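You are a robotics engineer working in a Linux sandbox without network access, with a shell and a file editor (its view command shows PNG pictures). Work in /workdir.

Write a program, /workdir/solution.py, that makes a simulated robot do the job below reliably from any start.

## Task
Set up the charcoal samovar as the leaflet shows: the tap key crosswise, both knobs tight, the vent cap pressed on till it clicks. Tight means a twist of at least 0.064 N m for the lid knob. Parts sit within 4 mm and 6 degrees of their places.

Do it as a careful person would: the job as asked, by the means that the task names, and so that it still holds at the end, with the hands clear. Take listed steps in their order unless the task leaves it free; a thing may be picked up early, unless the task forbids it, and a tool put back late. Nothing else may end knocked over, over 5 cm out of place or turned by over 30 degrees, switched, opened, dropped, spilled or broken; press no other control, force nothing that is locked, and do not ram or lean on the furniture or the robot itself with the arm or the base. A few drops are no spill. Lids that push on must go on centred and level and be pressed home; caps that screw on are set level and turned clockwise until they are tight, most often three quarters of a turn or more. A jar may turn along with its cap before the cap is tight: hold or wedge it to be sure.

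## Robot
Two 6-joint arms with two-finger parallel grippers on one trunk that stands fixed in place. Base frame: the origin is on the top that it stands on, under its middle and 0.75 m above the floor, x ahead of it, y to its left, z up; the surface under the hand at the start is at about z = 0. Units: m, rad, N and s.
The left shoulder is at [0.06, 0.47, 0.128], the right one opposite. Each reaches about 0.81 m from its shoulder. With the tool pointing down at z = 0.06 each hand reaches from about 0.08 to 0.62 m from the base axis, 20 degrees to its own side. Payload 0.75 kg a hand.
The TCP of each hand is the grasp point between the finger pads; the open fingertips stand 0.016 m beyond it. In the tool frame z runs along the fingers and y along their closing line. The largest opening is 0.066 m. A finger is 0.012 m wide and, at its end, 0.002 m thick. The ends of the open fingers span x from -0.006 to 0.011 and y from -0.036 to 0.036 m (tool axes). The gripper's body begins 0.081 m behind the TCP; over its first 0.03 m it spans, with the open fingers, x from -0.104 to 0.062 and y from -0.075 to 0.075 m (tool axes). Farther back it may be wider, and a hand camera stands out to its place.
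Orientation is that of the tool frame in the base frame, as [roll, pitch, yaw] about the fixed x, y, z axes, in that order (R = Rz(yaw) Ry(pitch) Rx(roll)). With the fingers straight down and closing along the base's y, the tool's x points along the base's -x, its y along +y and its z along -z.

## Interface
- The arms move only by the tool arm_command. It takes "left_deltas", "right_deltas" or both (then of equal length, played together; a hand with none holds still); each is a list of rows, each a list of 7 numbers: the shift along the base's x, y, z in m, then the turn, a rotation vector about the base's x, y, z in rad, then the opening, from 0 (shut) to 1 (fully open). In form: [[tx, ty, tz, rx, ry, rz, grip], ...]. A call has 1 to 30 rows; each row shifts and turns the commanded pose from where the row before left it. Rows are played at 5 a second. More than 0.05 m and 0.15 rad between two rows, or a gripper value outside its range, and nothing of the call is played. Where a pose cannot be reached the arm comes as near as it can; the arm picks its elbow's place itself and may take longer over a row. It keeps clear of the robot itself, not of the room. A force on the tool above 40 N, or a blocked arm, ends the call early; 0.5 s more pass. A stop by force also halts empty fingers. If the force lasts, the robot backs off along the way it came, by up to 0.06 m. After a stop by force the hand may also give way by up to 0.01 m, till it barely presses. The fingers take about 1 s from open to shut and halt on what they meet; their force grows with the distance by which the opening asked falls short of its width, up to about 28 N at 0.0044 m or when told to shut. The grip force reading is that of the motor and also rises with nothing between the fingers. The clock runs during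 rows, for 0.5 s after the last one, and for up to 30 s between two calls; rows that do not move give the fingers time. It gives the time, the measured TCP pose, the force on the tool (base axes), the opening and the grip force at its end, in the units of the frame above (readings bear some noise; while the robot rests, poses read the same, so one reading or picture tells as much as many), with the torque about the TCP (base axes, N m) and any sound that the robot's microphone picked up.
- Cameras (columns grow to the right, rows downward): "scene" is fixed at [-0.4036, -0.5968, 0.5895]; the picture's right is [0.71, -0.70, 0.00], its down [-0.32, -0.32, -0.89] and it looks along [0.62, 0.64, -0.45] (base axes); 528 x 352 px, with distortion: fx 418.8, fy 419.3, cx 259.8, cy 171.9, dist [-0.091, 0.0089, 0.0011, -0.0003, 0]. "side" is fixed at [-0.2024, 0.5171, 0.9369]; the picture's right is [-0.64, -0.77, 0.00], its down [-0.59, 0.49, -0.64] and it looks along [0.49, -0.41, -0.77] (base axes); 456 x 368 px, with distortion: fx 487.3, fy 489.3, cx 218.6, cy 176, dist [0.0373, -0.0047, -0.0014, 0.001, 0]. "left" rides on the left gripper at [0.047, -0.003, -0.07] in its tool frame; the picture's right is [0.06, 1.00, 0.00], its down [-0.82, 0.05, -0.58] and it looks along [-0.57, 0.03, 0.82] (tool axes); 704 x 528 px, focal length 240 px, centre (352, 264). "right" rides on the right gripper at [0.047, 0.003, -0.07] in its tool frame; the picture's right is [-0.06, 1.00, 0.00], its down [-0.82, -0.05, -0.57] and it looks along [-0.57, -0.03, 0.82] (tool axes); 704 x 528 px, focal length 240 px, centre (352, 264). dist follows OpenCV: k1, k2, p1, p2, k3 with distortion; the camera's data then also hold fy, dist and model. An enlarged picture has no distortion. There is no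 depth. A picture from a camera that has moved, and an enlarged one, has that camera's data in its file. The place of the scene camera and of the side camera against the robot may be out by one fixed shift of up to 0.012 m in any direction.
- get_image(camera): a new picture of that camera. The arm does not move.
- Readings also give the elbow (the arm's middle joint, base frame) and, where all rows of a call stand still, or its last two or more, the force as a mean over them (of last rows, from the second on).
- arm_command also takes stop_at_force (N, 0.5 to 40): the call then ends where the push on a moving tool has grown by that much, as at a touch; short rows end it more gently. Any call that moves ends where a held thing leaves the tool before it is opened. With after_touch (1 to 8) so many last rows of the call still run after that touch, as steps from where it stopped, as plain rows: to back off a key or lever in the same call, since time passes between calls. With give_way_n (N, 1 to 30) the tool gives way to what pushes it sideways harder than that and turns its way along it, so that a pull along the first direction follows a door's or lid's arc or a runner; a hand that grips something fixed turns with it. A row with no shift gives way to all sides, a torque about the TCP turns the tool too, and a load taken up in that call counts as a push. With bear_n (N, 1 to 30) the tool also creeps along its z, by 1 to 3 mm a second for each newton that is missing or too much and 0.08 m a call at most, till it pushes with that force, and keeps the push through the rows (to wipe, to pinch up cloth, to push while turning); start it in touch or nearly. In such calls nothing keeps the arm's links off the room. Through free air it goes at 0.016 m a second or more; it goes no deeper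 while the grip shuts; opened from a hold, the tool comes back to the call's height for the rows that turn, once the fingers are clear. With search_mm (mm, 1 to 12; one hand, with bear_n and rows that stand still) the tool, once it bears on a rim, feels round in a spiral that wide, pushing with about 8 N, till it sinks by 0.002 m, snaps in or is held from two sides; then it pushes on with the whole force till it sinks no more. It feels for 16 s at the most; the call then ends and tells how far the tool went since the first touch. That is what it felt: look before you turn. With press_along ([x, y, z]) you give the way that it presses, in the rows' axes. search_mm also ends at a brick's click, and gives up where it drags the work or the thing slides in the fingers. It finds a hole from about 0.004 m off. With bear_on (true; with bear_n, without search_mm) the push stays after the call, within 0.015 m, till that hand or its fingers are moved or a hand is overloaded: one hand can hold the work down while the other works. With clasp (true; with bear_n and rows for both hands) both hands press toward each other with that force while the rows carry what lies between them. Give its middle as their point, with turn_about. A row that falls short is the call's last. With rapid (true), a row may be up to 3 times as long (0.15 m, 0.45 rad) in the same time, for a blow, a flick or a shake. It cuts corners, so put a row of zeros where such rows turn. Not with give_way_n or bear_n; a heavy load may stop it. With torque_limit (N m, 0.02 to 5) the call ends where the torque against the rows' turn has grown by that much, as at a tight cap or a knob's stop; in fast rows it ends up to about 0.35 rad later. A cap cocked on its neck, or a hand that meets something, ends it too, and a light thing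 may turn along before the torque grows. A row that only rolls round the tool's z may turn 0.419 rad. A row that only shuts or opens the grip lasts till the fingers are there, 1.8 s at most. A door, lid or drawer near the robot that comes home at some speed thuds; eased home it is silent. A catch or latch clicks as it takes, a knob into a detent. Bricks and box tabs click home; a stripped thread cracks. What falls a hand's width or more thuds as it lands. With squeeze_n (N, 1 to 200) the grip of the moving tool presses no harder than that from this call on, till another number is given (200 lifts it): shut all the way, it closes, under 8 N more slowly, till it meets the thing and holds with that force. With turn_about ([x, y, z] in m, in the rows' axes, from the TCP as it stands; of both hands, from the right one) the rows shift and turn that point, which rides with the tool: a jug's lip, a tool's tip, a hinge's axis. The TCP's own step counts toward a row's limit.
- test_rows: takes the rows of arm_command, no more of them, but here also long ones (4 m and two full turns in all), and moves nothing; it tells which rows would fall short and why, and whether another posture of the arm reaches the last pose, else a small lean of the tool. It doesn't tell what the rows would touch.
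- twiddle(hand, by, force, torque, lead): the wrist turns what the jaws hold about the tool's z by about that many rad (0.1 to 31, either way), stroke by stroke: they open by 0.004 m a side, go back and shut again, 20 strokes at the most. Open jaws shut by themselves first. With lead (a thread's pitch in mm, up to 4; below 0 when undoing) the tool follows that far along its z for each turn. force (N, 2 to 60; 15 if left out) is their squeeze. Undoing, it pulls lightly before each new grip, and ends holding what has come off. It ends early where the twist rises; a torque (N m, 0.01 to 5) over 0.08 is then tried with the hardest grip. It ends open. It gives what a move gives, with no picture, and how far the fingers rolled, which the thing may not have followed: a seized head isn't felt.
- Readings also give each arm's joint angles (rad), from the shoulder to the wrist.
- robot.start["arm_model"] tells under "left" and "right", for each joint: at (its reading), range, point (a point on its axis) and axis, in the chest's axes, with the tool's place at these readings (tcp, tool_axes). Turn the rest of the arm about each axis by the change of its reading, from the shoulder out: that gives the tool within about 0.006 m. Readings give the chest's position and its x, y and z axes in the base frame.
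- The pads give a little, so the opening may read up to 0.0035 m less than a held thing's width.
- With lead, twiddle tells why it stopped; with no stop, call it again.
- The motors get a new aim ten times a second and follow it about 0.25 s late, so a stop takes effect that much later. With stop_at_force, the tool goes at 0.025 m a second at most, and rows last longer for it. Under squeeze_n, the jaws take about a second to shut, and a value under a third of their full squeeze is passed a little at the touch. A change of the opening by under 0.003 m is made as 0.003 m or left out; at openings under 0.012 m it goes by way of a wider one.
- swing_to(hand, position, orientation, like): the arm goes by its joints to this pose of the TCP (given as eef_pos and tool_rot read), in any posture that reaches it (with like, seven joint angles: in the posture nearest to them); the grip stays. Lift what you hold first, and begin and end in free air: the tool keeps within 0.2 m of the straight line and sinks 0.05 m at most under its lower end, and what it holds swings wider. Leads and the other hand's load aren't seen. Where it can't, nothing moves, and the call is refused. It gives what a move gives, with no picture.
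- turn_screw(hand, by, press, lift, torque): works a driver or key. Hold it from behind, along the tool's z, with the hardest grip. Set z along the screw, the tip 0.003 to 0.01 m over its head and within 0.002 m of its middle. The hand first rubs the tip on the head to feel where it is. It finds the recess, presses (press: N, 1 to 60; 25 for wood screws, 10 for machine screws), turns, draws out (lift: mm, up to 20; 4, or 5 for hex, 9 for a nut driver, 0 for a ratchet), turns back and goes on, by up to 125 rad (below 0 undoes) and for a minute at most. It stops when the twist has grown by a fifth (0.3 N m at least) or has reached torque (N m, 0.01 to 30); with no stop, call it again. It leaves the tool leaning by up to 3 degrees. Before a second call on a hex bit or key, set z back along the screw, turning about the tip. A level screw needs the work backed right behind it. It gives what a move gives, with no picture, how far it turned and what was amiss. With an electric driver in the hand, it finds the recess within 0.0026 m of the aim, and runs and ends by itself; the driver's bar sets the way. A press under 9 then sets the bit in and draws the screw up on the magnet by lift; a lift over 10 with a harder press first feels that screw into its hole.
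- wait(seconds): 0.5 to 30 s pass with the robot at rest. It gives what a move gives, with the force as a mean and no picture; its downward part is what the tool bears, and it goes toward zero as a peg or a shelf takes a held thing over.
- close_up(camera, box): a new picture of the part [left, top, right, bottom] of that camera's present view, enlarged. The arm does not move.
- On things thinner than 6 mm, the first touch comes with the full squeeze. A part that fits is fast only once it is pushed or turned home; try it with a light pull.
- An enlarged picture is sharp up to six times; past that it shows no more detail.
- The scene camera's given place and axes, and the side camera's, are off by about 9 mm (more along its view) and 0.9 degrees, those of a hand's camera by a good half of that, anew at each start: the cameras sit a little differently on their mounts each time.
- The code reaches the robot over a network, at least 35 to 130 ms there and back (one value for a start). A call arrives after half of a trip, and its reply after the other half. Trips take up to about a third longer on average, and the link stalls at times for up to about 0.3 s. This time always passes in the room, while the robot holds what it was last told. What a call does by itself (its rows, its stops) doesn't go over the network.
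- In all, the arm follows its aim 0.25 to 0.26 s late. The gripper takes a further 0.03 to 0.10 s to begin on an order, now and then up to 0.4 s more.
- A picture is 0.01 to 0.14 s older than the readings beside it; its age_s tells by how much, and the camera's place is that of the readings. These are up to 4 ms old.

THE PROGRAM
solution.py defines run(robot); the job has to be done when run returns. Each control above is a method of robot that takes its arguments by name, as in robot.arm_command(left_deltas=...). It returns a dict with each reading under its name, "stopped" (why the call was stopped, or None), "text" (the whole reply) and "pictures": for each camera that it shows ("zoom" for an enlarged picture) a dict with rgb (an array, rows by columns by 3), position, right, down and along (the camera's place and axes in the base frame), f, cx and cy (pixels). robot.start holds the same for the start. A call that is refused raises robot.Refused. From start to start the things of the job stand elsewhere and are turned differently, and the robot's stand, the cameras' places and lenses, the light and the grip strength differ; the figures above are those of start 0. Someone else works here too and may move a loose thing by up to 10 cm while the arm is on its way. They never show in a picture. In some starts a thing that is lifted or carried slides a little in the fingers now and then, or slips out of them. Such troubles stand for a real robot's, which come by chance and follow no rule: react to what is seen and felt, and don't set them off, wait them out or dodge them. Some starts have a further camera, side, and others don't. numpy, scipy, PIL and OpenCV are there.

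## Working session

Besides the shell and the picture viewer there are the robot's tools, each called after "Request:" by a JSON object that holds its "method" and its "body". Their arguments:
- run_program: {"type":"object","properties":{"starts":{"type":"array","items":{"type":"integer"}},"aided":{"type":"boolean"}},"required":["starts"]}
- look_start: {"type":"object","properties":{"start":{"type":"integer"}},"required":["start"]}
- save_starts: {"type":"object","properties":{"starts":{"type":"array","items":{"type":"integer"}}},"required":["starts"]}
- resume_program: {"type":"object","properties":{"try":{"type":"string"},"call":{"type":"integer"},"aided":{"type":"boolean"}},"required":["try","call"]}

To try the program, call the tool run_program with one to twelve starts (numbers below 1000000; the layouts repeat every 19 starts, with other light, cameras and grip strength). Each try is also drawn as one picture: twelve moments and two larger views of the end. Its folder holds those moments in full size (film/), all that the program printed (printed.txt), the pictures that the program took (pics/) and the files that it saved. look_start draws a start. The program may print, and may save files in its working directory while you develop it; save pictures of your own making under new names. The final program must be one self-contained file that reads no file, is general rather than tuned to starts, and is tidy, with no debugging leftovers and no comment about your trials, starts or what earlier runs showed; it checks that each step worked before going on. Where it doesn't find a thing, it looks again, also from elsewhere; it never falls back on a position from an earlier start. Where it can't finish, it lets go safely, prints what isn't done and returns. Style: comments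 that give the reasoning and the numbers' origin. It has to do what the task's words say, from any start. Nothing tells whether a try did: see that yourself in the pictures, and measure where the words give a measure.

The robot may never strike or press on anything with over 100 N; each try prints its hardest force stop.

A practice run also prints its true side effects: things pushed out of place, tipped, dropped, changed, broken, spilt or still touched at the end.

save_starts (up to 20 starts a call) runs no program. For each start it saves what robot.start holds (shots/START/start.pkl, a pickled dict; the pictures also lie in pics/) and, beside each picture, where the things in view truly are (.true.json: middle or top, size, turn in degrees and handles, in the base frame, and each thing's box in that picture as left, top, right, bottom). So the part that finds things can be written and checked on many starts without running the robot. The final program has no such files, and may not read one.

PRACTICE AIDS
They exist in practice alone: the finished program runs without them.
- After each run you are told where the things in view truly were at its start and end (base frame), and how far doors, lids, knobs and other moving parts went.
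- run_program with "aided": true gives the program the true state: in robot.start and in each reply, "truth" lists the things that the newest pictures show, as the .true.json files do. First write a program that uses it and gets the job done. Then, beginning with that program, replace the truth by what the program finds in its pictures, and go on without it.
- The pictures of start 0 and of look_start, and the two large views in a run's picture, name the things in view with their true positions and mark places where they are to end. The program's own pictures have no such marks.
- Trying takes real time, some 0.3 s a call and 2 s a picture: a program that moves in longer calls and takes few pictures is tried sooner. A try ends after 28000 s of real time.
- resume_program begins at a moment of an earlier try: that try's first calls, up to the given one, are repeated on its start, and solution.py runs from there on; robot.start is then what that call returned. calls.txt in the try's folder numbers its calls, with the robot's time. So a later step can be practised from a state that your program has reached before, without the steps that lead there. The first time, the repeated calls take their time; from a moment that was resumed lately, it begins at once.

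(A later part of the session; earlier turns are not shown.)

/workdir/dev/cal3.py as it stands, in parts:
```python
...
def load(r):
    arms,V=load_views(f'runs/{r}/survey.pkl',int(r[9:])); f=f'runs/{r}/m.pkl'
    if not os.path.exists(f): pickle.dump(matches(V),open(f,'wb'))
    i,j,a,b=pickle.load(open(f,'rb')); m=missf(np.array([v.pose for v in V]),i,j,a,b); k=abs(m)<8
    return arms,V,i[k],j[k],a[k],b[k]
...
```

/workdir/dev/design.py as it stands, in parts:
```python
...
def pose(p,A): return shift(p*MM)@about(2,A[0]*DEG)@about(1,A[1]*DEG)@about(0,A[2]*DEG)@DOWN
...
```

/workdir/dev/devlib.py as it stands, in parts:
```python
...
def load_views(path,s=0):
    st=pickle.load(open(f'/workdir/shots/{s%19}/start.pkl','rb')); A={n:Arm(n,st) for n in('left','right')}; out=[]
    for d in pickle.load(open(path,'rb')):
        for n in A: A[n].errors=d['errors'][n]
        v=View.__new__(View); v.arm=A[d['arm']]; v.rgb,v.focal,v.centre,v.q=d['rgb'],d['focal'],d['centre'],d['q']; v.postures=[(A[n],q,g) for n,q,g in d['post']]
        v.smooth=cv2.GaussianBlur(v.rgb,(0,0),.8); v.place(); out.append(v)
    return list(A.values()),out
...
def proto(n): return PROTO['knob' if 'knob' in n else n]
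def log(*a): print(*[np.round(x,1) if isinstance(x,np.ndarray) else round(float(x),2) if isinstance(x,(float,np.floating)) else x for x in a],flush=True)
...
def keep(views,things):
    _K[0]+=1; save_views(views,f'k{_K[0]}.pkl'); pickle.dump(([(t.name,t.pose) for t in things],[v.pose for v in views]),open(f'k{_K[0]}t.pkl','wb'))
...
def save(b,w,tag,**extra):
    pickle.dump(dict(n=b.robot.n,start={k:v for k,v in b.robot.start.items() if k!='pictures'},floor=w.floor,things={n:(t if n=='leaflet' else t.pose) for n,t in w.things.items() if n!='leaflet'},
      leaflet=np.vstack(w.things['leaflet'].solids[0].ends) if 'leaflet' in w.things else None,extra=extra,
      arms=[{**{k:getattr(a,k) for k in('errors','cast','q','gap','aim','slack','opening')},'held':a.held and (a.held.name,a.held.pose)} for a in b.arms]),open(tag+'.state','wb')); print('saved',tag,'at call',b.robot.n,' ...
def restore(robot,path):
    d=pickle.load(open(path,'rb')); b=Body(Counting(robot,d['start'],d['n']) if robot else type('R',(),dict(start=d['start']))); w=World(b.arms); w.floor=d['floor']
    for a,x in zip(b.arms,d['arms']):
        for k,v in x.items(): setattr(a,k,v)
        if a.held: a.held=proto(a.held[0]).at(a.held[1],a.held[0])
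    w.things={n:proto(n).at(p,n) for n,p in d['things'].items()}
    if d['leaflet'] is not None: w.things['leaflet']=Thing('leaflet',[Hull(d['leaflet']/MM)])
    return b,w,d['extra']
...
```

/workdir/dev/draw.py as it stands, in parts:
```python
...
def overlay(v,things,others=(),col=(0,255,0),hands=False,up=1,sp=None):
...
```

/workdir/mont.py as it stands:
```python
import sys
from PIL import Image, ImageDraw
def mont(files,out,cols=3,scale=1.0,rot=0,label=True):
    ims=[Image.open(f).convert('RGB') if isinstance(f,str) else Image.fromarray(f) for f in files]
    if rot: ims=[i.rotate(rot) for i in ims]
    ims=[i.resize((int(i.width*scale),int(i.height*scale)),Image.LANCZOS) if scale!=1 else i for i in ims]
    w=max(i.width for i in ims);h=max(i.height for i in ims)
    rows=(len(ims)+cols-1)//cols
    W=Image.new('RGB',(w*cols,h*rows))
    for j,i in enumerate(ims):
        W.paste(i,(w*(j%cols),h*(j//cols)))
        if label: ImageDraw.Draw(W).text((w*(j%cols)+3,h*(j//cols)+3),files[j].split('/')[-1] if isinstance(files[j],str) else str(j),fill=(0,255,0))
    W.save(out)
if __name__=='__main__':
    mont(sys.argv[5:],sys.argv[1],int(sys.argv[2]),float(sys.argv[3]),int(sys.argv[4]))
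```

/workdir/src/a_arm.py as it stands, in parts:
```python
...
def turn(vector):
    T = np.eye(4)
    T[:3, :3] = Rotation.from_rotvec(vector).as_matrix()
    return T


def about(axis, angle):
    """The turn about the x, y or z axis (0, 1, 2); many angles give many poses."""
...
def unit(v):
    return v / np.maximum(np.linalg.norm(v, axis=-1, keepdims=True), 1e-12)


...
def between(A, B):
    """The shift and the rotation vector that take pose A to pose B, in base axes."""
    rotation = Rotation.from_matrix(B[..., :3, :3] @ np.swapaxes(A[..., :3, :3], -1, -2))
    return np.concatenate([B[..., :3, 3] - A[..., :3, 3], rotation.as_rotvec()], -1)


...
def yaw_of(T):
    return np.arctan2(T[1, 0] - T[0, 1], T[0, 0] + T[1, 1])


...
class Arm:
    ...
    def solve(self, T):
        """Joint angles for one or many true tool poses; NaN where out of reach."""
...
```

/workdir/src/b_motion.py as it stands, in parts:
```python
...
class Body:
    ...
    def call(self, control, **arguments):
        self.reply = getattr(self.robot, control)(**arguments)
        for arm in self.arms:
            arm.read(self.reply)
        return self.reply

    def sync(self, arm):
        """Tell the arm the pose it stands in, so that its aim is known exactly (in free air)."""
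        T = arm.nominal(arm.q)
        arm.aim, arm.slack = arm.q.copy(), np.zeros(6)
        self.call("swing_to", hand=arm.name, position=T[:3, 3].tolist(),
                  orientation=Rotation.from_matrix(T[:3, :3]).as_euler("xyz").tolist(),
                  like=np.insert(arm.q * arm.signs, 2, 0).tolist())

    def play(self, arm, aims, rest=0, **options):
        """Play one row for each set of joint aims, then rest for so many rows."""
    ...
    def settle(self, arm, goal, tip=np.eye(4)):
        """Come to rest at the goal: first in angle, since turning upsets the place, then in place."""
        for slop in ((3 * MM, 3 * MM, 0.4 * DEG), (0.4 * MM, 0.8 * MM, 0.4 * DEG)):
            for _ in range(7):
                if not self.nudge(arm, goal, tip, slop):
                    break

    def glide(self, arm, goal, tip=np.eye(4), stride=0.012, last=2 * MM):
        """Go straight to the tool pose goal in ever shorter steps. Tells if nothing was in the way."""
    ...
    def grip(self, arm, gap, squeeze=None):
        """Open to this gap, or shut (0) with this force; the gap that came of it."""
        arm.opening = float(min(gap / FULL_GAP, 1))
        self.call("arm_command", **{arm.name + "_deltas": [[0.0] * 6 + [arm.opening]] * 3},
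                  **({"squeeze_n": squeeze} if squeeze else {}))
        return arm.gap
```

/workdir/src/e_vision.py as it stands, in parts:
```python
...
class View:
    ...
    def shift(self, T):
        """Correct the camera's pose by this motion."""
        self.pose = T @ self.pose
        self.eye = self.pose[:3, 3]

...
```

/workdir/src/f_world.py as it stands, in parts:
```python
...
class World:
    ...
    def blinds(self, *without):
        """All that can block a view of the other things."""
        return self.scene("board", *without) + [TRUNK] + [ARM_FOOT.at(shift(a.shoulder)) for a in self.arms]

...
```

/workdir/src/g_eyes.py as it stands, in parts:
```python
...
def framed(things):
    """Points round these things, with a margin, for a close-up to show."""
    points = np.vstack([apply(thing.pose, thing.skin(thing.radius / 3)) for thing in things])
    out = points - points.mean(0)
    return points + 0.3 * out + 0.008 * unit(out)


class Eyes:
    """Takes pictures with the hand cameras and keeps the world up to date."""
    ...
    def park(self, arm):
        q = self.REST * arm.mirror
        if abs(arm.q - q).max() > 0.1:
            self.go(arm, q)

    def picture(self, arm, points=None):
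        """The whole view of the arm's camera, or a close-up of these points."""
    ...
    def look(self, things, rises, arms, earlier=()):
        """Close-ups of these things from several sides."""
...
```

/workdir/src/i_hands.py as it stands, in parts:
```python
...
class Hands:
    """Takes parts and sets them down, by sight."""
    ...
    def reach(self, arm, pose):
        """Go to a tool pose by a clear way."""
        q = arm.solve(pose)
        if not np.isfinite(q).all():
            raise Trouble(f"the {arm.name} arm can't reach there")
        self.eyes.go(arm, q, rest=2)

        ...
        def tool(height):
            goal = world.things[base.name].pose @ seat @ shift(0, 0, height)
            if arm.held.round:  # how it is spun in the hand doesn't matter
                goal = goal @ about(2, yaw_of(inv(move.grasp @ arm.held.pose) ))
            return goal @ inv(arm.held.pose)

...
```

Request:
{"method": "resume_program", "body": {"try": "016_start0", "call": 302}}

```text
start 0: the program ran to its end; ended at 864 s after 138 calls; force stops 0; side effects: none; picture: runs/017_start0/film.png
truly, at the start (base frame, m): tap key middle [0.225, 0.125, 0.039], turned -117.0 degrees; ring lid middle [0.335, 0.197, 0.023], turned -90.0 degrees; samovar crown middle [0.198, 0.25, 0.028], turned -17.0 degrees; small teapot middle [0.359, -0.255, 0.046], turned 51.0 degrees; small teapot lid middle [0.169, -0.298, 0.024], turned -36.0 degrees; lid knob middle [0.223, -0.223, 0.021], turned -19.0 degrees; lid knob middle [0.145, -0.211, 0.021], turned 110.0 degrees; steam vent cap middle [0.118, 0.107, 0.01], turned -134.0 degrees; charcoal samovar middle [0.269, -0.025, 0.125], turned -90.0 degrees; tea board middle [0.275, -0.025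, 0.017], turned -90.0 degrees; charcoal samovar leaflet middle [0.539, 0.28, 0.133], turned -91.0 degrees
truly, at the end (base frame, m): tap key middle [0.19, -0.028, 0.131], turned -91.0 degrees; ring lid middle [0.311, -0.027, 0.202], turned -89.0 degrees; samovar crown middle [0.198, 0.25, 0.028], turned -17.0 degrees; small teapot middle [0.36, -0.26, 0.046], turned 65.0 degrees; small teapot lid middle [0.169, -0.298, 0.024], turned -36.0 degrees; lid knob middle [0.224, -0.222, 0.02], turned 53.0 degrees; lid knob middle [0.312, -0.081, 0.217], turned -88.0 degrees; steam vent cap middle [0.118, 0.107, 0.01], turned -142.0 degrees; charcoal samovar middle [0.269, -0.026, 0.125], turned -89.0 degrees; tea board middle [0.275, -0.025, 0.017], turned -90.0 degrees; charcoal samovar leaflet middle [0.539, 0.28, 0.133], turned -91.0 degrees
ring lid left True 3.86 lean 20.0
take ring lid [-0.2 -0.2 -0.   0.8 -0.2  4.7] 0.76
 at True [-0.5  0.6  0.4  5.2 -1.3  3.3]
 gap 55.5 55.8 [ 0.  -0.1  0.   0.1 -0.1 -0. ]
saved lidheld at call 324 t 660.3
  anchor [ 0.   0.1 -0.1  0.2  0.3 -0. ] 0.58
  anchor [ 0.1 -0.1 -0.   0.2 -0.2  0.1] 0.6
  anchor [ 0.1  0.1  0.1 -0.   0.1  0.3] 0.56
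 held [  0.3  -0.3  -1.3 -13.3 -12.6  -0.2] 0.56
 hover [  0.9  -0.1   1.  -11.8 -11.5   5. ]
 down False [ -0.6   1.   -1.7 -74.1 -42.2   1.3]
saved lidput at call 369 t 725.3
result [ 0.7 -1.1  0.6 -3.9  4.9  2.9] 0.72
saved liddone at call 379 t 744.9
first knob right True 4.83 lean 95.0
take first knob [-0.3  0.2 -0.5  0.3 -0.6  0.6] 0.73
 at True [ 0.5  0.1  1.4 -2.  -2.  -3.8]
 gap 23.6 25.0 [ 0.9 -0.1 -0.4 -0.3 -3.3 -3. ]
saved knobheld at call 400 t 792.3
  anchor [-0.1 -0.1  0.1  0.   0.  -0.1] 0.69
  anchor [ 0.1 -0.   0.1  0.1 -0.3  0.2] 0.9
  anchor [-0.   0.1 -0.  -0.3  0.1 -0.3] 0.87
 held [ 1.8  0.3  0.6 16.  -0.9 -0. ] 0.66
 hover [ 0.4 -0.3  1.  -9.8  0.4  3.8]
 down False [-0.3  0.6 -2.7 -1.2 -2.2  1.6]
saved knobput at call 431 t 844.7
result [   1.2   -0.2    3.8   -0.   -10.5 1045.5] 0.78
saved knob1set at call 440 t 864.0
```

```bash
cd /workdir; ls runs/017_start0 runs/017_start0/pics | grep -v json | tail -42 | tr '\n' ' '; cat > dev/show.py <<'E'
import sys; sys.path.insert(0,'/workdir/dev')
from draw import *
run=sys.argv[1]; ims=[]
for k in sys.argv[4:]:
    arms,V=load_views(f'{run}/k{k}.pkl'); T,P=pickle.load(open(f'{run}/k{k}t.pkl','rb')); T=[proto(n).at(p,n) for n,p in T]
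    for v,p in zip(V,P): v.pose=p; v.eye=p[:3,3]; ims.append(overlay(v,T) if sys.argv[3]!='0' else v.rgb)
mont(ims,'v/a.png',int(sys.argv[2]),min(1,2.2/int(sys.argv[2])))
E
python3 dev/show.py runs/017_start0 4 1 1 2 3 4
```

```text
runs/017_start0: calls.txt film film.png k1.pkl k1t.pkl k2.pkl k2t.pkl k3.pkl k3t.pkl k4.pkl k4t.pkl knob1set.state knobheld.state knobput.state liddone.state lidheld.state lidput.state pics printed.txt solution.py  runs/017_start0/pics: 344_zoom.png 349_zoom.png 351_zoom.png 353_zoom.png 357_zoom.png 378_zoom.png 380_zoom.png 382_zoom.png 423_zoom.png 425_zoom.png 428_zoom.png 430_zoom.png 432_zoom.png 438_zoom.png 457_zoom.png 460_zoom.png 463_zoom.png 486_zoom.png 489_zoom.png 
```

View /workdir/v/a.png

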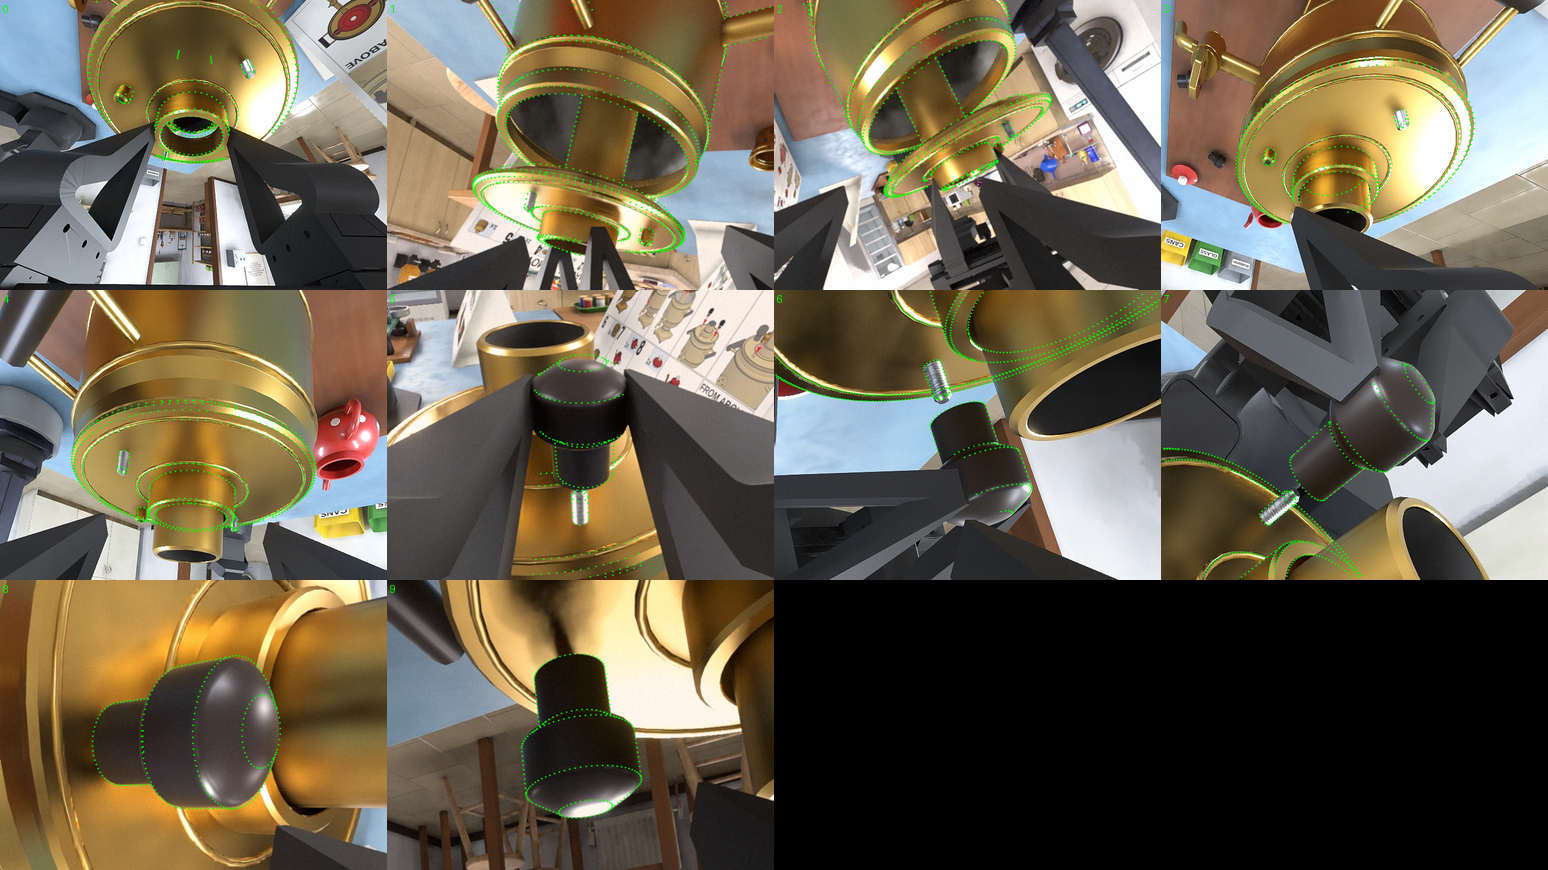

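```bash
cd /workdir; cat > solution.py <<'E'
import sys; sys.path.insert(0,'/workdir/dev')
from devlib import *
def run(robot):
    b,w,_=restore(robot,'/workdir/runs/017_start0/knob1set.state'); e=Eyes(b,w); h=Hands(b,w,e)
    K=w.things['first knob']; L=w.things['ring lid']; arm=b.arms[1]; e.park(b.arms[0])
    P=shift(K.pose[:3,3])@about(2,yaw_of(L.pose))
    for bearing in (90,270):
        T=P@about(2,bearing*DEG)@shift(0,0,.023)@DOWN@shift(0,0,-.010); q=arm.solve(T); log(bearing,q*100)
    T=min([P@about(2,x*DEG)@shift(0,0,.023)@DOWN@shift(0,0,-.010) for x in(90,270)],key=lambda T:np.nan_to_num(abs(arm.solve(T)[5]),nan=9))
    b.grip(arm,.037); h.reach(arm,T@shift(0,0,-.03)); b.settle(arm,T@shift(0,0,-.03))
    V=[e.picture(arm,framed([K]))]; s=fit(K,V,w.blinds(K.name),(3,2,1),doubt=(.7*MM,.5*DEG)); log(between(K.pose,s.pose)*1e3); T=shift(s.middle-K.middle)@T
    log(b.glide(arm,T)); b.settle(arm,T); log(between(arm.tool(),T)*1e3)
    e.look([K],(15,),[b.arms[0]]); save(b,w,'ready',T=T)
    def see():
        V=[e.picture(b.arms[0],framed([K])),e.picture(arm,framed([K]))]; s=fit(K,V,w.blinds(K.name),(3,2,1)); log('knob',between(L.pose@shift(0,-STUD,.011),s.pose)[:5]*1e3,'tool',between(arm.tool(),T)*1e3,'q6',arm.q[5]); keep(V,[s])
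    see()
    for by in (1.0,6,6):
        r=b.call('twiddle',hand='right',by=by,force=12,torque=.075,lead=.8); print(r['text'].split('left_eef')[0][:500], r['time_s'],r['stopped']); see()
    print(r['text'])
E
```

```text
(no output)
```

Request:
{"method": "resume_program", "body": {"try": "017_start0", "call": 440}}

```text
start 0: the program ran to its end; ended at 969 s after 25 calls; force stops 0; side effects: none; picture: runs/018_start0/film.png
truly, at the start (base frame, m): tap key middle [0.225, 0.125, 0.039], turned -117.0 degrees; ring lid middle [0.335, 0.197, 0.023], turned -90.0 degrees; samovar crown middle [0.198, 0.25, 0.028], turned -17.0 degrees; small teapot middle [0.359, -0.255, 0.046], turned 51.0 degrees; small teapot lid middle [0.169, -0.298, 0.024], turned -36.0 degrees; lid knob middle [0.223, -0.223, 0.021], turned -19.0 degrees; lid knob middle [0.145, -0.211, 0.021], turned 110.0 degrees; steam vent cap middle [0.118, 0.107, 0.01], turned -134.0 degrees; charcoal samovar middle [0.269, -0.025, 0.125], turned -90.0 degrees; tea board middle [0.275, -0.025, 0.017], turned -90.0 degrees; charcoal samovar leaflet middle [0.539, 0.28, 0.133], turned -91.0 degrees
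truly, at the end (base frame, m): tap key middle [0.19, -0.028, 0.131], turned -91.0 degrees; ring lid middle [0.31, -0.027, 0.202], turned -90.0 degrees; samovar crown middle [0.198, 0.25, 0.028], turned -17.0 degrees; small teapot middle [0.36, -0.26, 0.046], turned 65.0 degrees; small teapot lid middle [0.169, -0.298, 0.024], turned -36.0 degrees; lid knob middle [0.224, -0.222, 0.02], turned 53.0 degrees; lid knob middle [0.31, -0.081, 0.217], turned 85.0 degrees; steam vent cap middle [0.118, 0.107, 0.01], turned -142.0 degrees; charcoal samovar middle [0.269, -0.026, 0.125], turned -89.0 degrees; tea board middle [0.275, -0.025, 0.017], turned -90.0 degrees
90 [100.1  37.6 102.7   0.3 171.6 -62.9]
270 [100.1  37.6 102.7   0.3 171.6 251.2]
[-0.3  0.8 -0.7  1.4 -0.1  0. ]
True
[ 0.2  0.1  0.6  4.3 -3.1  2.5]
saved ready at call 454 t 891.0
knob [  0.8   0.3   3.6 -16.8  -0.2] tool [ 0.9  0.4  1.   5.9 -4.6  2.4] q6 -0.62
time_s: 897.6
 897.6 None
knob [  0.3   0.1   3.5 -13.6   5. ] tool [   1.2    0.3    0.8    3.8   -6.2 1000.4] q6 0.37
time_s: 963.8
 963.8 the force on the tool changed by as much as was asked; the commanded pose is now the measured one
knob [ -1.   -0.5   3.3 -12.7  -3.6] tool [    0.6     0.1   -24.6   -12.7    -8.8 -2601.6] q6 3.05
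time_s: 969.1
 969.1 the jaws are shut, and hold nothing
knob [ -0.9  -0.7   3.3 -13.4  -8.5] tool [    0.6     0.5   -26.4   -12.1    -7.2 -2595.6] q6 3.06
time_s: 969.1
left_eef_pos: [0.2024, 0.004, 0.2042]
left_tool_rot: [2.013, -0.325, 0.916]
left_contact_force: [-0.2, -0.7, -0.5]
left_mean force: [0.12, -0.19, -0.35]
left_ft_torque: [-0.01, -0.02, -0.08]
left_finger_gap: 0.0657
left_grasp_force: 0.2
left_joint angles: [1.618, 0.162, 0.0, 1.854, -1.344, 1.0, -0.075]
left_elbow: [0.055, 0.3631, 0.4141]
right_eef_pos: [0.3098, -0.0772, 0.2613]
right_tool_rot: [-3.133, -0.015, 1.085]
right_contact_force: [0.4, 1.4, -1.1]
right_mean force: [0.17, 1.08, -1.56]
right_ft_torque: [-0.08, -0.04, -0.05]
right_finger_gap: 0.0
right_grasp_force: 0.2
right_joint angles: [1.0, 0.408, 0.0, 0.888, 0.01, 1.829, 3.058]
right_elbow: [0.1541, -0.324, 0.38]
chest position: [-0.0, -0.0001, 0.128]
chest axes: [[1.0, 0.0, 0.0], [0.0, 1.0, 0.0], [0.0, 0.0, 1.0]]
fingers rolled: 0.0
strokes: 0
stopped: the jaws are shut, and hold nothing
```

```bash
cd /workdir; tail -12 runs/018_start0/calls.txt; ls runs/018_start0/film; python3 dev/show.py runs/018_start0 4 0 1 2 3 4
```

```text
454 891.0 s close_up
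455 891.1 s close_up
456 891.2 s close_up
457 897.6 s twiddle
458 897.7 s close_up
459 897.7 s close_up
460 963.8 s twiddle
461 963.9 s close_up
462 964.0 s close_up
463 969.1 s twiddle
464 969.1 s close_up
465 969.2 s close_up
00_612s.png
01_644s.png
02_679s.png
03_679s.png
04_716s.png
05_755s.png
06_800s.png
07_842s.png
08_891s.png
09_891s.png
10_964s.png
11_969s.png
```

View /workdir/v/a.png

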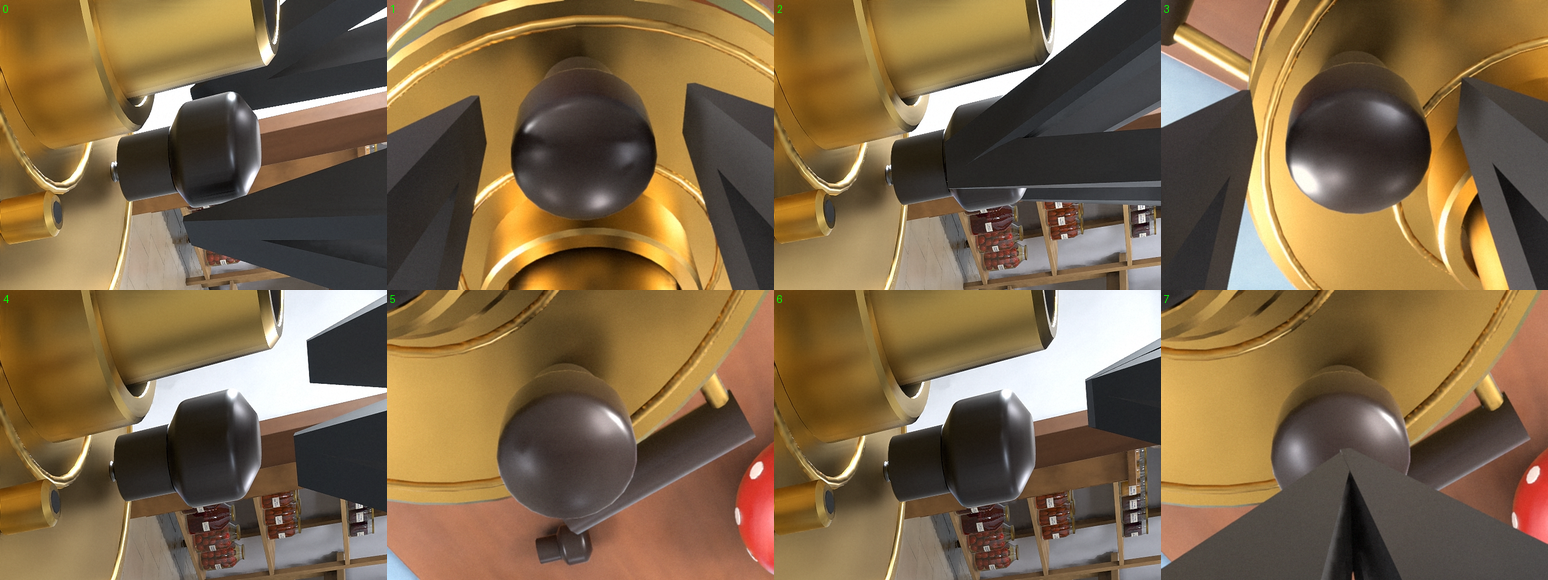

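```bash
cd /workdir; cat > solution.py <<'E'
import sys; sys.path.insert(0,'/workdir/dev')
from devlib import *
def run(robot):
    b,w,x=restore(robot,'/workdir/runs/018_start0/ready.state'); e=Eyes(b,w); h=Hands(b,w,e); T=x['T']
    K=w.things['first knob']; L=w.things['ring lid']; arm=b.arms[1]
    def see():
        V=[e.picture(b.arms[0],framed([K])),e.picture(arm,framed([K]))]; s=fit(K,V,w.blinds(K.name),(3,2,1)); log('  knob',between(L.pose@shift(0,-STUD,.011),s.pose)[:5]*1e3,'tool',between(T,arm.tool())[:5]*1e3,'q6',arm.q[5],'gap',arm.gap*1e3)
    for a in (dict(by=3,force=12),dict(by=3,force=12),dict(by=6,force=12),dict(by=2,force=12,lead=.8),dict(by=3,force=12,lead=.8),dict(by=6,force=12,lead=.8)):
        t=b.reply.get('time_s'); r=b.call('twiddle',hand='right',**a); print(a,round(r['time_s']-t),r['text'].split('1.0]]')[-1].replace('\n','; '),r['right_ft_torque'],r['right_contact_force']); see()
        if between(T,arm.tool())[2]>.01: break
E
```

```text
(no output)
```

Request:
{"method": "resume_program", "body": {"try": "018_start0", "call": 454}}

```text
start 0: the program ran to its end; ended at 982 s after 9 calls; force stops 0; side effects: none; picture: runs/019_start0/film.png
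truly, at the start (base frame, m): tap key middle [0.225, 0.125, 0.039], turned -117.0 degrees; ring lid middle [0.335, 0.197, 0.023], turned -90.0 degrees; samovar crown middle [0.198, 0.25, 0.028], turned -17.0 degrees; small teapot middle [0.359, -0.255, 0.046], turned 51.0 degrees; small teapot lid middle [0.169, -0.298, 0.024], turned -36.0 degrees; lid knob middle [0.223, -0.223, 0.021], turned -19.0 degrees; lid knob middle [0.145, -0.211, 0.021], turned 110.0 degrees; steam vent cap middle [0.118, 0.107, 0.01], turned -134.0 degrees; charcoal samovar middle [0.269, -0.025, 0.125], turned -90.0 degrees; tea board middle [0.275, -0.025, 0.017], turned -90.0 degrees; charcoal samovar leaflet middle [0.539, 0.28, 0.133], turned -91.0 degrees
truly, at the end (base frame, m): tap key middle [0.19, -0.028, 0.131], turned -91.0 degrees; ring lid middle [0.31, -0.026, 0.202], turned -89.0 degrees; samovar crown middle [0.198, 0.25, 0.028], turned -17.0 degrees; small teapot middle [0.36, -0.26, 0.046], turned 65.0 degrees; small teapot lid middle [0.169, -0.298, 0.024], turned -36.0 degrees; lid knob middle [0.224, -0.222, 0.02], turned 53.0 degrees; lid knob middle [0.311, -0.08, 0.217], turned 78.0 degrees; steam vent cap middle [0.118, 0.107, 0.01], turned -142.0 degrees; charcoal samovar middle [0.269, -0.026, 0.125], turned -89.0 degrees; tea board middle [0.275, -0.025, 0.017], turned -90.0 degrees
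{'by': 3, 'force': 12} 900 ; fingers rolled: 3.002; strokes: 2 [-0.19, 0.0, 0.01] [4.5, 6.4, 3.0]
  knob [  0.    0.6   3.2  -7.  -13.1] tool [ -1.6  -0.4  -0.7 -13.1   0.2] q6 2.37 gap 37.6
{'by': 3, 'force': 12} 37 ; fingers rolled: 0.087; strokes: 3; stopped: the arm has no room for the strokes [-0.21, 0.12, 0.02] [5.3, 8.2, 5.1]
  knob [  0.7   0.2   3.4 -11.4 -28.4] tool [-0.4  0.2 -6.6 18.5 -7.8] q6 2.99 gap 23.9
{'by': 6, 'force': 12} 45 ; stopped: the force on the tool changed by as much as was asked; the commanded pose is now the measured one; fingers rolled: 0.349; strokes: 1 [0.23, -0.07, 0.02] [-5.8, -8.8, -9.1]
  knob [  0.6   0.2   3.1 -12.8  -8.2] tool [ -0.2  -2.4  40.2  22.5 -15.5] q6 3.05 gap 65.7
```

```bash
cd /workdir; cat > solution.py <<'E'
import sys; sys.path.insert(0,'/workdir/dev')
from devlib import *
def run(robot):
    b,w,x=restore(robot,'/workdir/runs/018_start0/ready.state'); e=Eyes(b,w); h=Hands(b,w,e); T=x['T']
    K=w.things['first knob']; L=w.things['ring lid']; arm=b.arms[1]; e6=np.eye(6)[5]
    def see():
        V=[e.picture(b.arms[0],framed([K]))]; s=fit(K,V,w.blinds(K.name),(3,2,1),doubt=(2*MM,2*DEG)); log('  knob',between(L.pose@shift(0,-STUD,.011),s.pose)[:5]*1e3,'tool',between(T,arm.tool())[:5]*1e3,'gap',arm.gap*1e3)
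    def roll(to,rate=.14,**o):
        n=int(abs(to-arm.aim[5])/rate)+1; return b.play(arm,arm.aim+np.linspace(0,1,n+1)[1:,None]*e6*(to-arm.aim[5]),rest=1,**o)
    for k in range(7):
        b.grip(arm,.031); roll(-2.4); b.grip(arm,0,5); o=[]
        for a in np.arange(-1.8,2.5,.6):
            roll(a); o.append('%.0f/%.0f'%((arm.aim[5]-arm.q[5])*1e3,b.reply['right_ft_torque'][2]*1e3))
        print(k,b.reply['right_grasp_force'],*o,b.reply['text'].split('1.0]]')[-1].strip()); see()
        save(b,w,f'stroke{k}',T=T)
E
```

```text
(no output)
```

Request:
{"method": "resume_program", "body": {"try": "018_start0", "call": 454}}

```text
start 0: the program ran to its end; ended at 1068 s after 90 calls; force stops 0; side effects: sam knob2 is still touched; picture: runs/020_start0/film.png
truly, at the start (base frame, m): tap key middle [0.225, 0.125, 0.039], turned -117.0 degrees; ring lid middle [0.335, 0.197, 0.023], turned -90.0 degrees; samovar crown middle [0.198, 0.25, 0.028], turned -17.0 degrees; small teapot middle [0.359, -0.255, 0.046], turned 51.0 degrees; small teapot lid middle [0.169, -0.298, 0.024], turned -36.0 degrees; lid knob middle [0.223, -0.223, 0.021], turned -19.0 degrees; lid knob middle [0.145, -0.211, 0.021], turned 110.0 degrees; steam vent cap middle [0.118, 0.107, 0.01], turned -134.0 degrees; charcoal samovar middle [0.269, -0.025, 0.125], turned -90.0 degrees; tea board middle [0.275, -0.025, 0.017], turned -90.0 degrees; charcoal samovar leaflet middle [0.539, 0.28, 0.133], turned -91.0 degrees
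truly, at the end (base frame, m): tap key middle [0.192, -0.032, 0.131], turned -89.0 degrees; ring lid middle [0.312, -0.025, 0.202], turned -90.0 degrees; samovar crown middle [0.198, 0.25, 0.028], turned -17.0 degrees; small teapot middle [0.36, -0.26, 0.046], turned 65.0 degrees; small teapot lid middle [0.169, -0.298, 0.024], turned -36.0 degrees; lid knob middle [0.224, -0.221, 0.02], turned 53.0 degrees; lid knob middle [0.312, -0.079, 0.214], turned -80.0 degrees; steam vent cap middle [0.118, 0.107, 0.01], turned -142.0 degrees; charcoal samovar middle [0.271, -0.028, 0.125], turned -87.0 degrees; tea board middle [0.275, -0.025, 0.017], turned -90.0 degrees
0 6.5 -4/40 -0/40 -3/10 -7/90 -3/0 -3/20 -6/40 -4/50 
  knob [  0.6   0.    3.6 -20.8  11.8] tool [-2.5 -0.5 -3.7 -6.1 -4. ] gap 23.9
saved stroke0 at call 466 t 911.7
1 6.4 -2/30 -2/20 -1/50 -2/60 -3/80 1/10 -1/60 -6/70 
  knob [ -0.2  -1.2   3.3 -22.9   7.7] tool [-3.2 -0.3  0.1 -4.3  6.1] gap 23.9
saved stroke1 at call 479 t 937.7
2 5.8 -5/30 -2/40 -0/40 -6/40 -3/50 -4/30 1/40 -1/70 
  knob [ -1.   -1.4   1.8 -17.3 -11.5] tool [-3.9 -0.4  1.3 -4.8  8.3] gap 23.6
saved stroke2 at call 492 t 963.4
3 6.1 -7/70 -2/40 -5/40 -1/0 -2/50 -5/50 -8/40 -7/50 
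  knob [ -1.2  -1.1   1.2 -12.3 -12.9] tool [-4.  -0.6  1.4 -2.6  6.9] gap 23.6
saved stroke3 at call 505 t 989.1
4 6.3 -5/0 1/60 -6/70 -7/50 -7/20 -3/50 -5/0 -5/70 
  knob [-0.7 -1.1  1.6 -5.7 -4.1] tool [-3.7 -0.7  2.4  2.8 12.5] gap 23.6
saved stroke4 at call 518 t 1014.9
5 5.0 -7/20 -9/110 -4/140 -11/60 -3/80 -4/110 -5/130 0/80 
  knob [ -0.5  -1.2   1.3 -17.   -7.4] tool [-4.2 -2.2  3.4 -4.3  6.5] gap 23.6
saved stroke5 at call 531 t 1041.1
6 10.4 -6/60 0/30 0/30 6/50 -0/30 5/-50 2/30 2/80 
  knob [ 2.   1.5  0.4 -0.8 -7. ] tool [ -6.2  -8.9  11.6 -14.  -68.7] gap 0.0
saved stroke6 at call 544 t 1067.7
```

```bash
cd /workdir; cat > solution.py <<'E'
import sys; sys.path.insert(0,'/workdir/dev')
from devlib import *
def run(robot):
    b,w,x=restore(robot,'/workdir/runs/018_start0/ready.state'); e=Eyes(b,w); h=Hands(b,w,e); T=x['T']
    K=w.things['first knob']; L=w.things['ring lid']; arm=b.arms[1]; e6=np.eye(6)[5]
    def tr():
        r=b.robot.get_image(camera='left'); t=[t for t in r['truth'] if t['name']=='lid knob' and t['centre'][2]>.1][0]; return t
    print(tr())
    def roll(to,rate=.3,rest=1,**o):
        n=int(abs(to-arm.aim[5])/rate)+1; return b.play(arm,arm.aim+np.linspace(0,1,n+1)[1:,None]*e6*(to-arm.aim[5]),rest=rest,**o)
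    for k,sq in enumerate((8,8,8,8,8,8,8,12,16,20,28,200)):
        b.grip(arm,.032); roll(-2.4); b.sync(arm)
        V=[e.picture(arm,framed([K]))]; s=fit(K,V,w.blinds(K.name),(3,2,1),doubt=(1*MM,.5*DEG)); d=s.middle-K.middle; K=s
        G=shift(K.pose[:3,3])@about(2,yaw_of(arm.tool()@DOWN))@shift(0,0,.023)@DOWN@shift(0,0,-.010); b.settle(arm,G)
        b.grip(arm,0,sq); o=[]; t0=arm.tool()
        for a in (-1.2,0,1.2,2.4):
            roll(a); q=[b.reply['right_ft_torque'][2]]+[b.call('wait',seconds=.5)['right_ft_torque'][2] for _ in range(3)]; o.append('%.0f/%.0f(%.0f)'%((arm.aim[5]-arm.q[5])*1e3,np.mean(q)*1e3,np.std(q)*1e3))
            s=b.reply['text'].split('1.0]]')[-1].strip(); o.append(s)
        t=tr(); log(k,sq,b.reply['right_grasp_force'],*o,t['centre'],t['yaw'],'d',d*1e3,'drift',between(t0,arm.tool())[:5]*1e3)
        save(b,w,f'stroke{k}',T=T) if k==4 else 0
E
```

```text
(no output)
```

Request:
{"method": "resume_program", "body": {"try": "018_start0", "call": 454, "aided": true}}

```text
start 0: the program ran to its end; ended at 1355 s after 367 calls; force stops 0; side effects: sam body tipped; sam body is still touched; picture: runs/021_start0/film.png
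truly, at the start (base frame, m): tap key middle [0.225, 0.125, 0.039], turned -117.0 degrees; ring lid middle [0.335, 0.197, 0.023], turned -90.0 degrees; samovar crown middle [0.198, 0.25, 0.028], turned -17.0 degrees; small teapot middle [0.359, -0.255, 0.046], turned 51.0 degrees; small teapot lid middle [0.169, -0.298, 0.024], turned -36.0 degrees; lid knob middle [0.223, -0.223, 0.021], turned -19.0 degrees; lid knob middle [0.145, -0.211, 0.021], turned 110.0 degrees; steam vent cap middle [0.118, 0.107, 0.01], turned -134.0 degrees; charcoal samovar middle [0.269, -0.025, 0.125], turned -90.0 degrees; tea board middle [0.275, -0.025, 0.017], turned -90.0 degrees; charcoal samovar leaflet middle [0.539, 0.28, 0.133], turned -91.0 degrees
truly, at the end (base frame, m): tap key middle [0.197, -0.098, 0.063], turned -61.0 degrees; ring lid middle [0.228, -0.06, 0.192], turned -116.0 degrees; samovar crown middle [0.196, 0.25, 0.028], turned -17.0 degrees; small teapot middle [0.358, -0.259, 0.046], turned 65.0 degrees; small teapot lid middle [0.167, -0.298, 0.024], turned -36.0 degrees; lid knob middle [0.221, -0.221, 0.02], turned 53.0 degrees; lid knob middle [0.2, -0.104, 0.173], turned -115.0 degrees; steam vent cap middle [0.115, 0.107, 0.01], turned -141.0 degrees; charcoal samovar middle [0.25, -0.06, 0.109], turned -59.0 degrees; tea board middle [0.273, -0.025, 0.017], turned -90.0 degrees
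{'name': 'lid knob', 'centre': [0.312, -0.081, 0.217], 'size': [0.025, 0.025, 0.032], 'yaw': -88.0, 'tilt': 0, 'foot_top_z': [0.201, 0.233]}
0 8 6.8 7/50(12)  2/28(16)  2/23(15)  8/50(19)  [0.31, -0.078, 0.217] -1.0 d [-1.1  0.4 -1.2] drift [-0.4  1.7 -0.5 26.8 17.2]
1 8 7.3 9/-5(21)  2/35(9)  4/40(25)  6/40(0)  [0.309, -0.081, 0.218] 85.0 d [-0.4  0.9  0.3] drift [-2.  -0.   1.7  7.  -6.8]
2 8 6.8 6/52(8)  -0/40(12)  0/32(13)  6/40(29)  [0.309, -0.08, 0.216] 173.0 d [-2.5 -1.3 -1.1] drift [ 0.9 -0.1 -1.3 17.9  7. ]
3 8 6.9 5/25(17)  4/10(12)  4/42(18)  3/42(18)  [0.309, -0.078, 0.215] -100.0 d [-0.4  0.9 -1. ] drift [ 0.   1.3 -1.4 11.5 33.6]
4 8 5.7 2/38(23)  3/38(15)  3/55(17)  5/22(4)  [0.309, -0.077, 0.215] -1.0 d [ 0.1  1.9 -0.6] drift [ -1.   -0.2   1.3 -37.6 -12. ]
saved stroke4 at call 590 t 1058.8
5 8 1.1 4/75(11)  8/60(16)  13/112(8)  -1/55(11)  [0.297, -0.056, 0.223] -103.0 d [ 0.5  0.6 -0.9] drift [ -1.7  -2.   -3.8 -12.3  57. ]
6 8 10.0 6/132(46)  3/35(25)  18/185(18)  11/200(21)  [0.265, -0.041, 0.215] -175.0 d [-0.7 -0.8  0.6] drift [-19.7  10.4  -2.4  54.1 -21. ]
7 12 0.2 3/15(9)  8/20(12)  9/38(8)  3/68(22)  [0.237, -0.107, 0.183] -115.0 d [-1.  -0.6  1. ] drift [  0.2  -1.3  -2.8 -11.9  -1.4]
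8 16 7.3 3/42(31)  8/73(16)  8/55(21)  -3/-75(15)  [0.205, -0.105, 0.173] -109.0 d [ 0.3 -0.  -0.3] drift [  5.8  -4.7 -11.5  11.   52.1]
9 20 0.1 3/25(30)  14/125(17)  6/30(12)  -1/-22(8)  [0.201, -0.103, 0.173] -113.0 d [-0.1 -0.5  0.1] drift [  -0.2   -7.7  -16.3 -109.2    6.2]
10 28 21.8 3/65(11)  4/20(29)  9/55(17)  2/-22(24)  [0.2, -0.103, 0.173] -115.0 d [-0.5 -0.5  1.2] drift [ -2.1  -2.4 -10.5 -13.2  38.4]
11 200 20.9 -2/38(8)  2/55(15)  7/62(15)  4/-40(22)  [0.2, -0.104, 0.173] -115.0 d [ 0.   0.2 -0.5] drift [ -2.4  -2.7  -2.6 -55.2 -17. ]
```

```bash
cd /workdir
cat > /tmp/t.py <<'E'
import sys; sys.path.insert(0,'/workdir/dev')
from devlib import *
b,w,_=restore(None,'runs/016_start0/stock.state'); a=b.arms[0]; a.errors=a.errors*0; print(a.upper,a.fore,a.hand,a.crank,a.low,a.high)
for x,y in((.26,.021),(.31,.029),(.31,.021),(.36,.029),(.36,.021),(.36,.079),(.309,.025)):
  o=[]
  for h in(0,.025):
    for spare in(0,.1,.2):
      p=np.array([x,y,.223+h]); tw=unit((a.shoulder-p)*[1,1,0])
      for lean in np.arange(0,30,.5):
        q=a.solve(shift(p)@turn(lean*DEG*np.cross(UP,tw))@about(2,1.5)@DOWN@shift(0,0,-.008))
        if q[2]>a.low[2]+spare: break
      o.append(float(lean))
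  print(x,y,o)
E
python3 /tmp/t.py
```

```text
0.3058603929900045 0.3000102664909986 0.1998120616979866 0.19584230519115775 [-3.   -1.77  0.4  -3.    0.2  -3.  ] [3.   1.17 3.06 3.   2.15 3.  ]
0.26 0.021 [0.0, 0.0, 0.0, 0.0, 0.0, 0.0]
0.31 0.029 [0.0, 0.0, 0.0, 0.5, 1.5, 3.5]
0.31 0.021 [0.0, 0.0, 1.0, 2.5, 3.5, 5.5]
0.36 0.029 [3.5, 4.5, 6.5, 7.5, 8.5, 10.5]
0.36 0.021 [5.5, 6.5, 8.0, 9.0, 10.5, 12.0]
0.36 0.079 [0.0, 0.0, 0.0, 0.0, 0.0, 0.0]
0.309 0.025 [0.0, 0.0, 0.0, 1.5, 2.5, 4.0]
```

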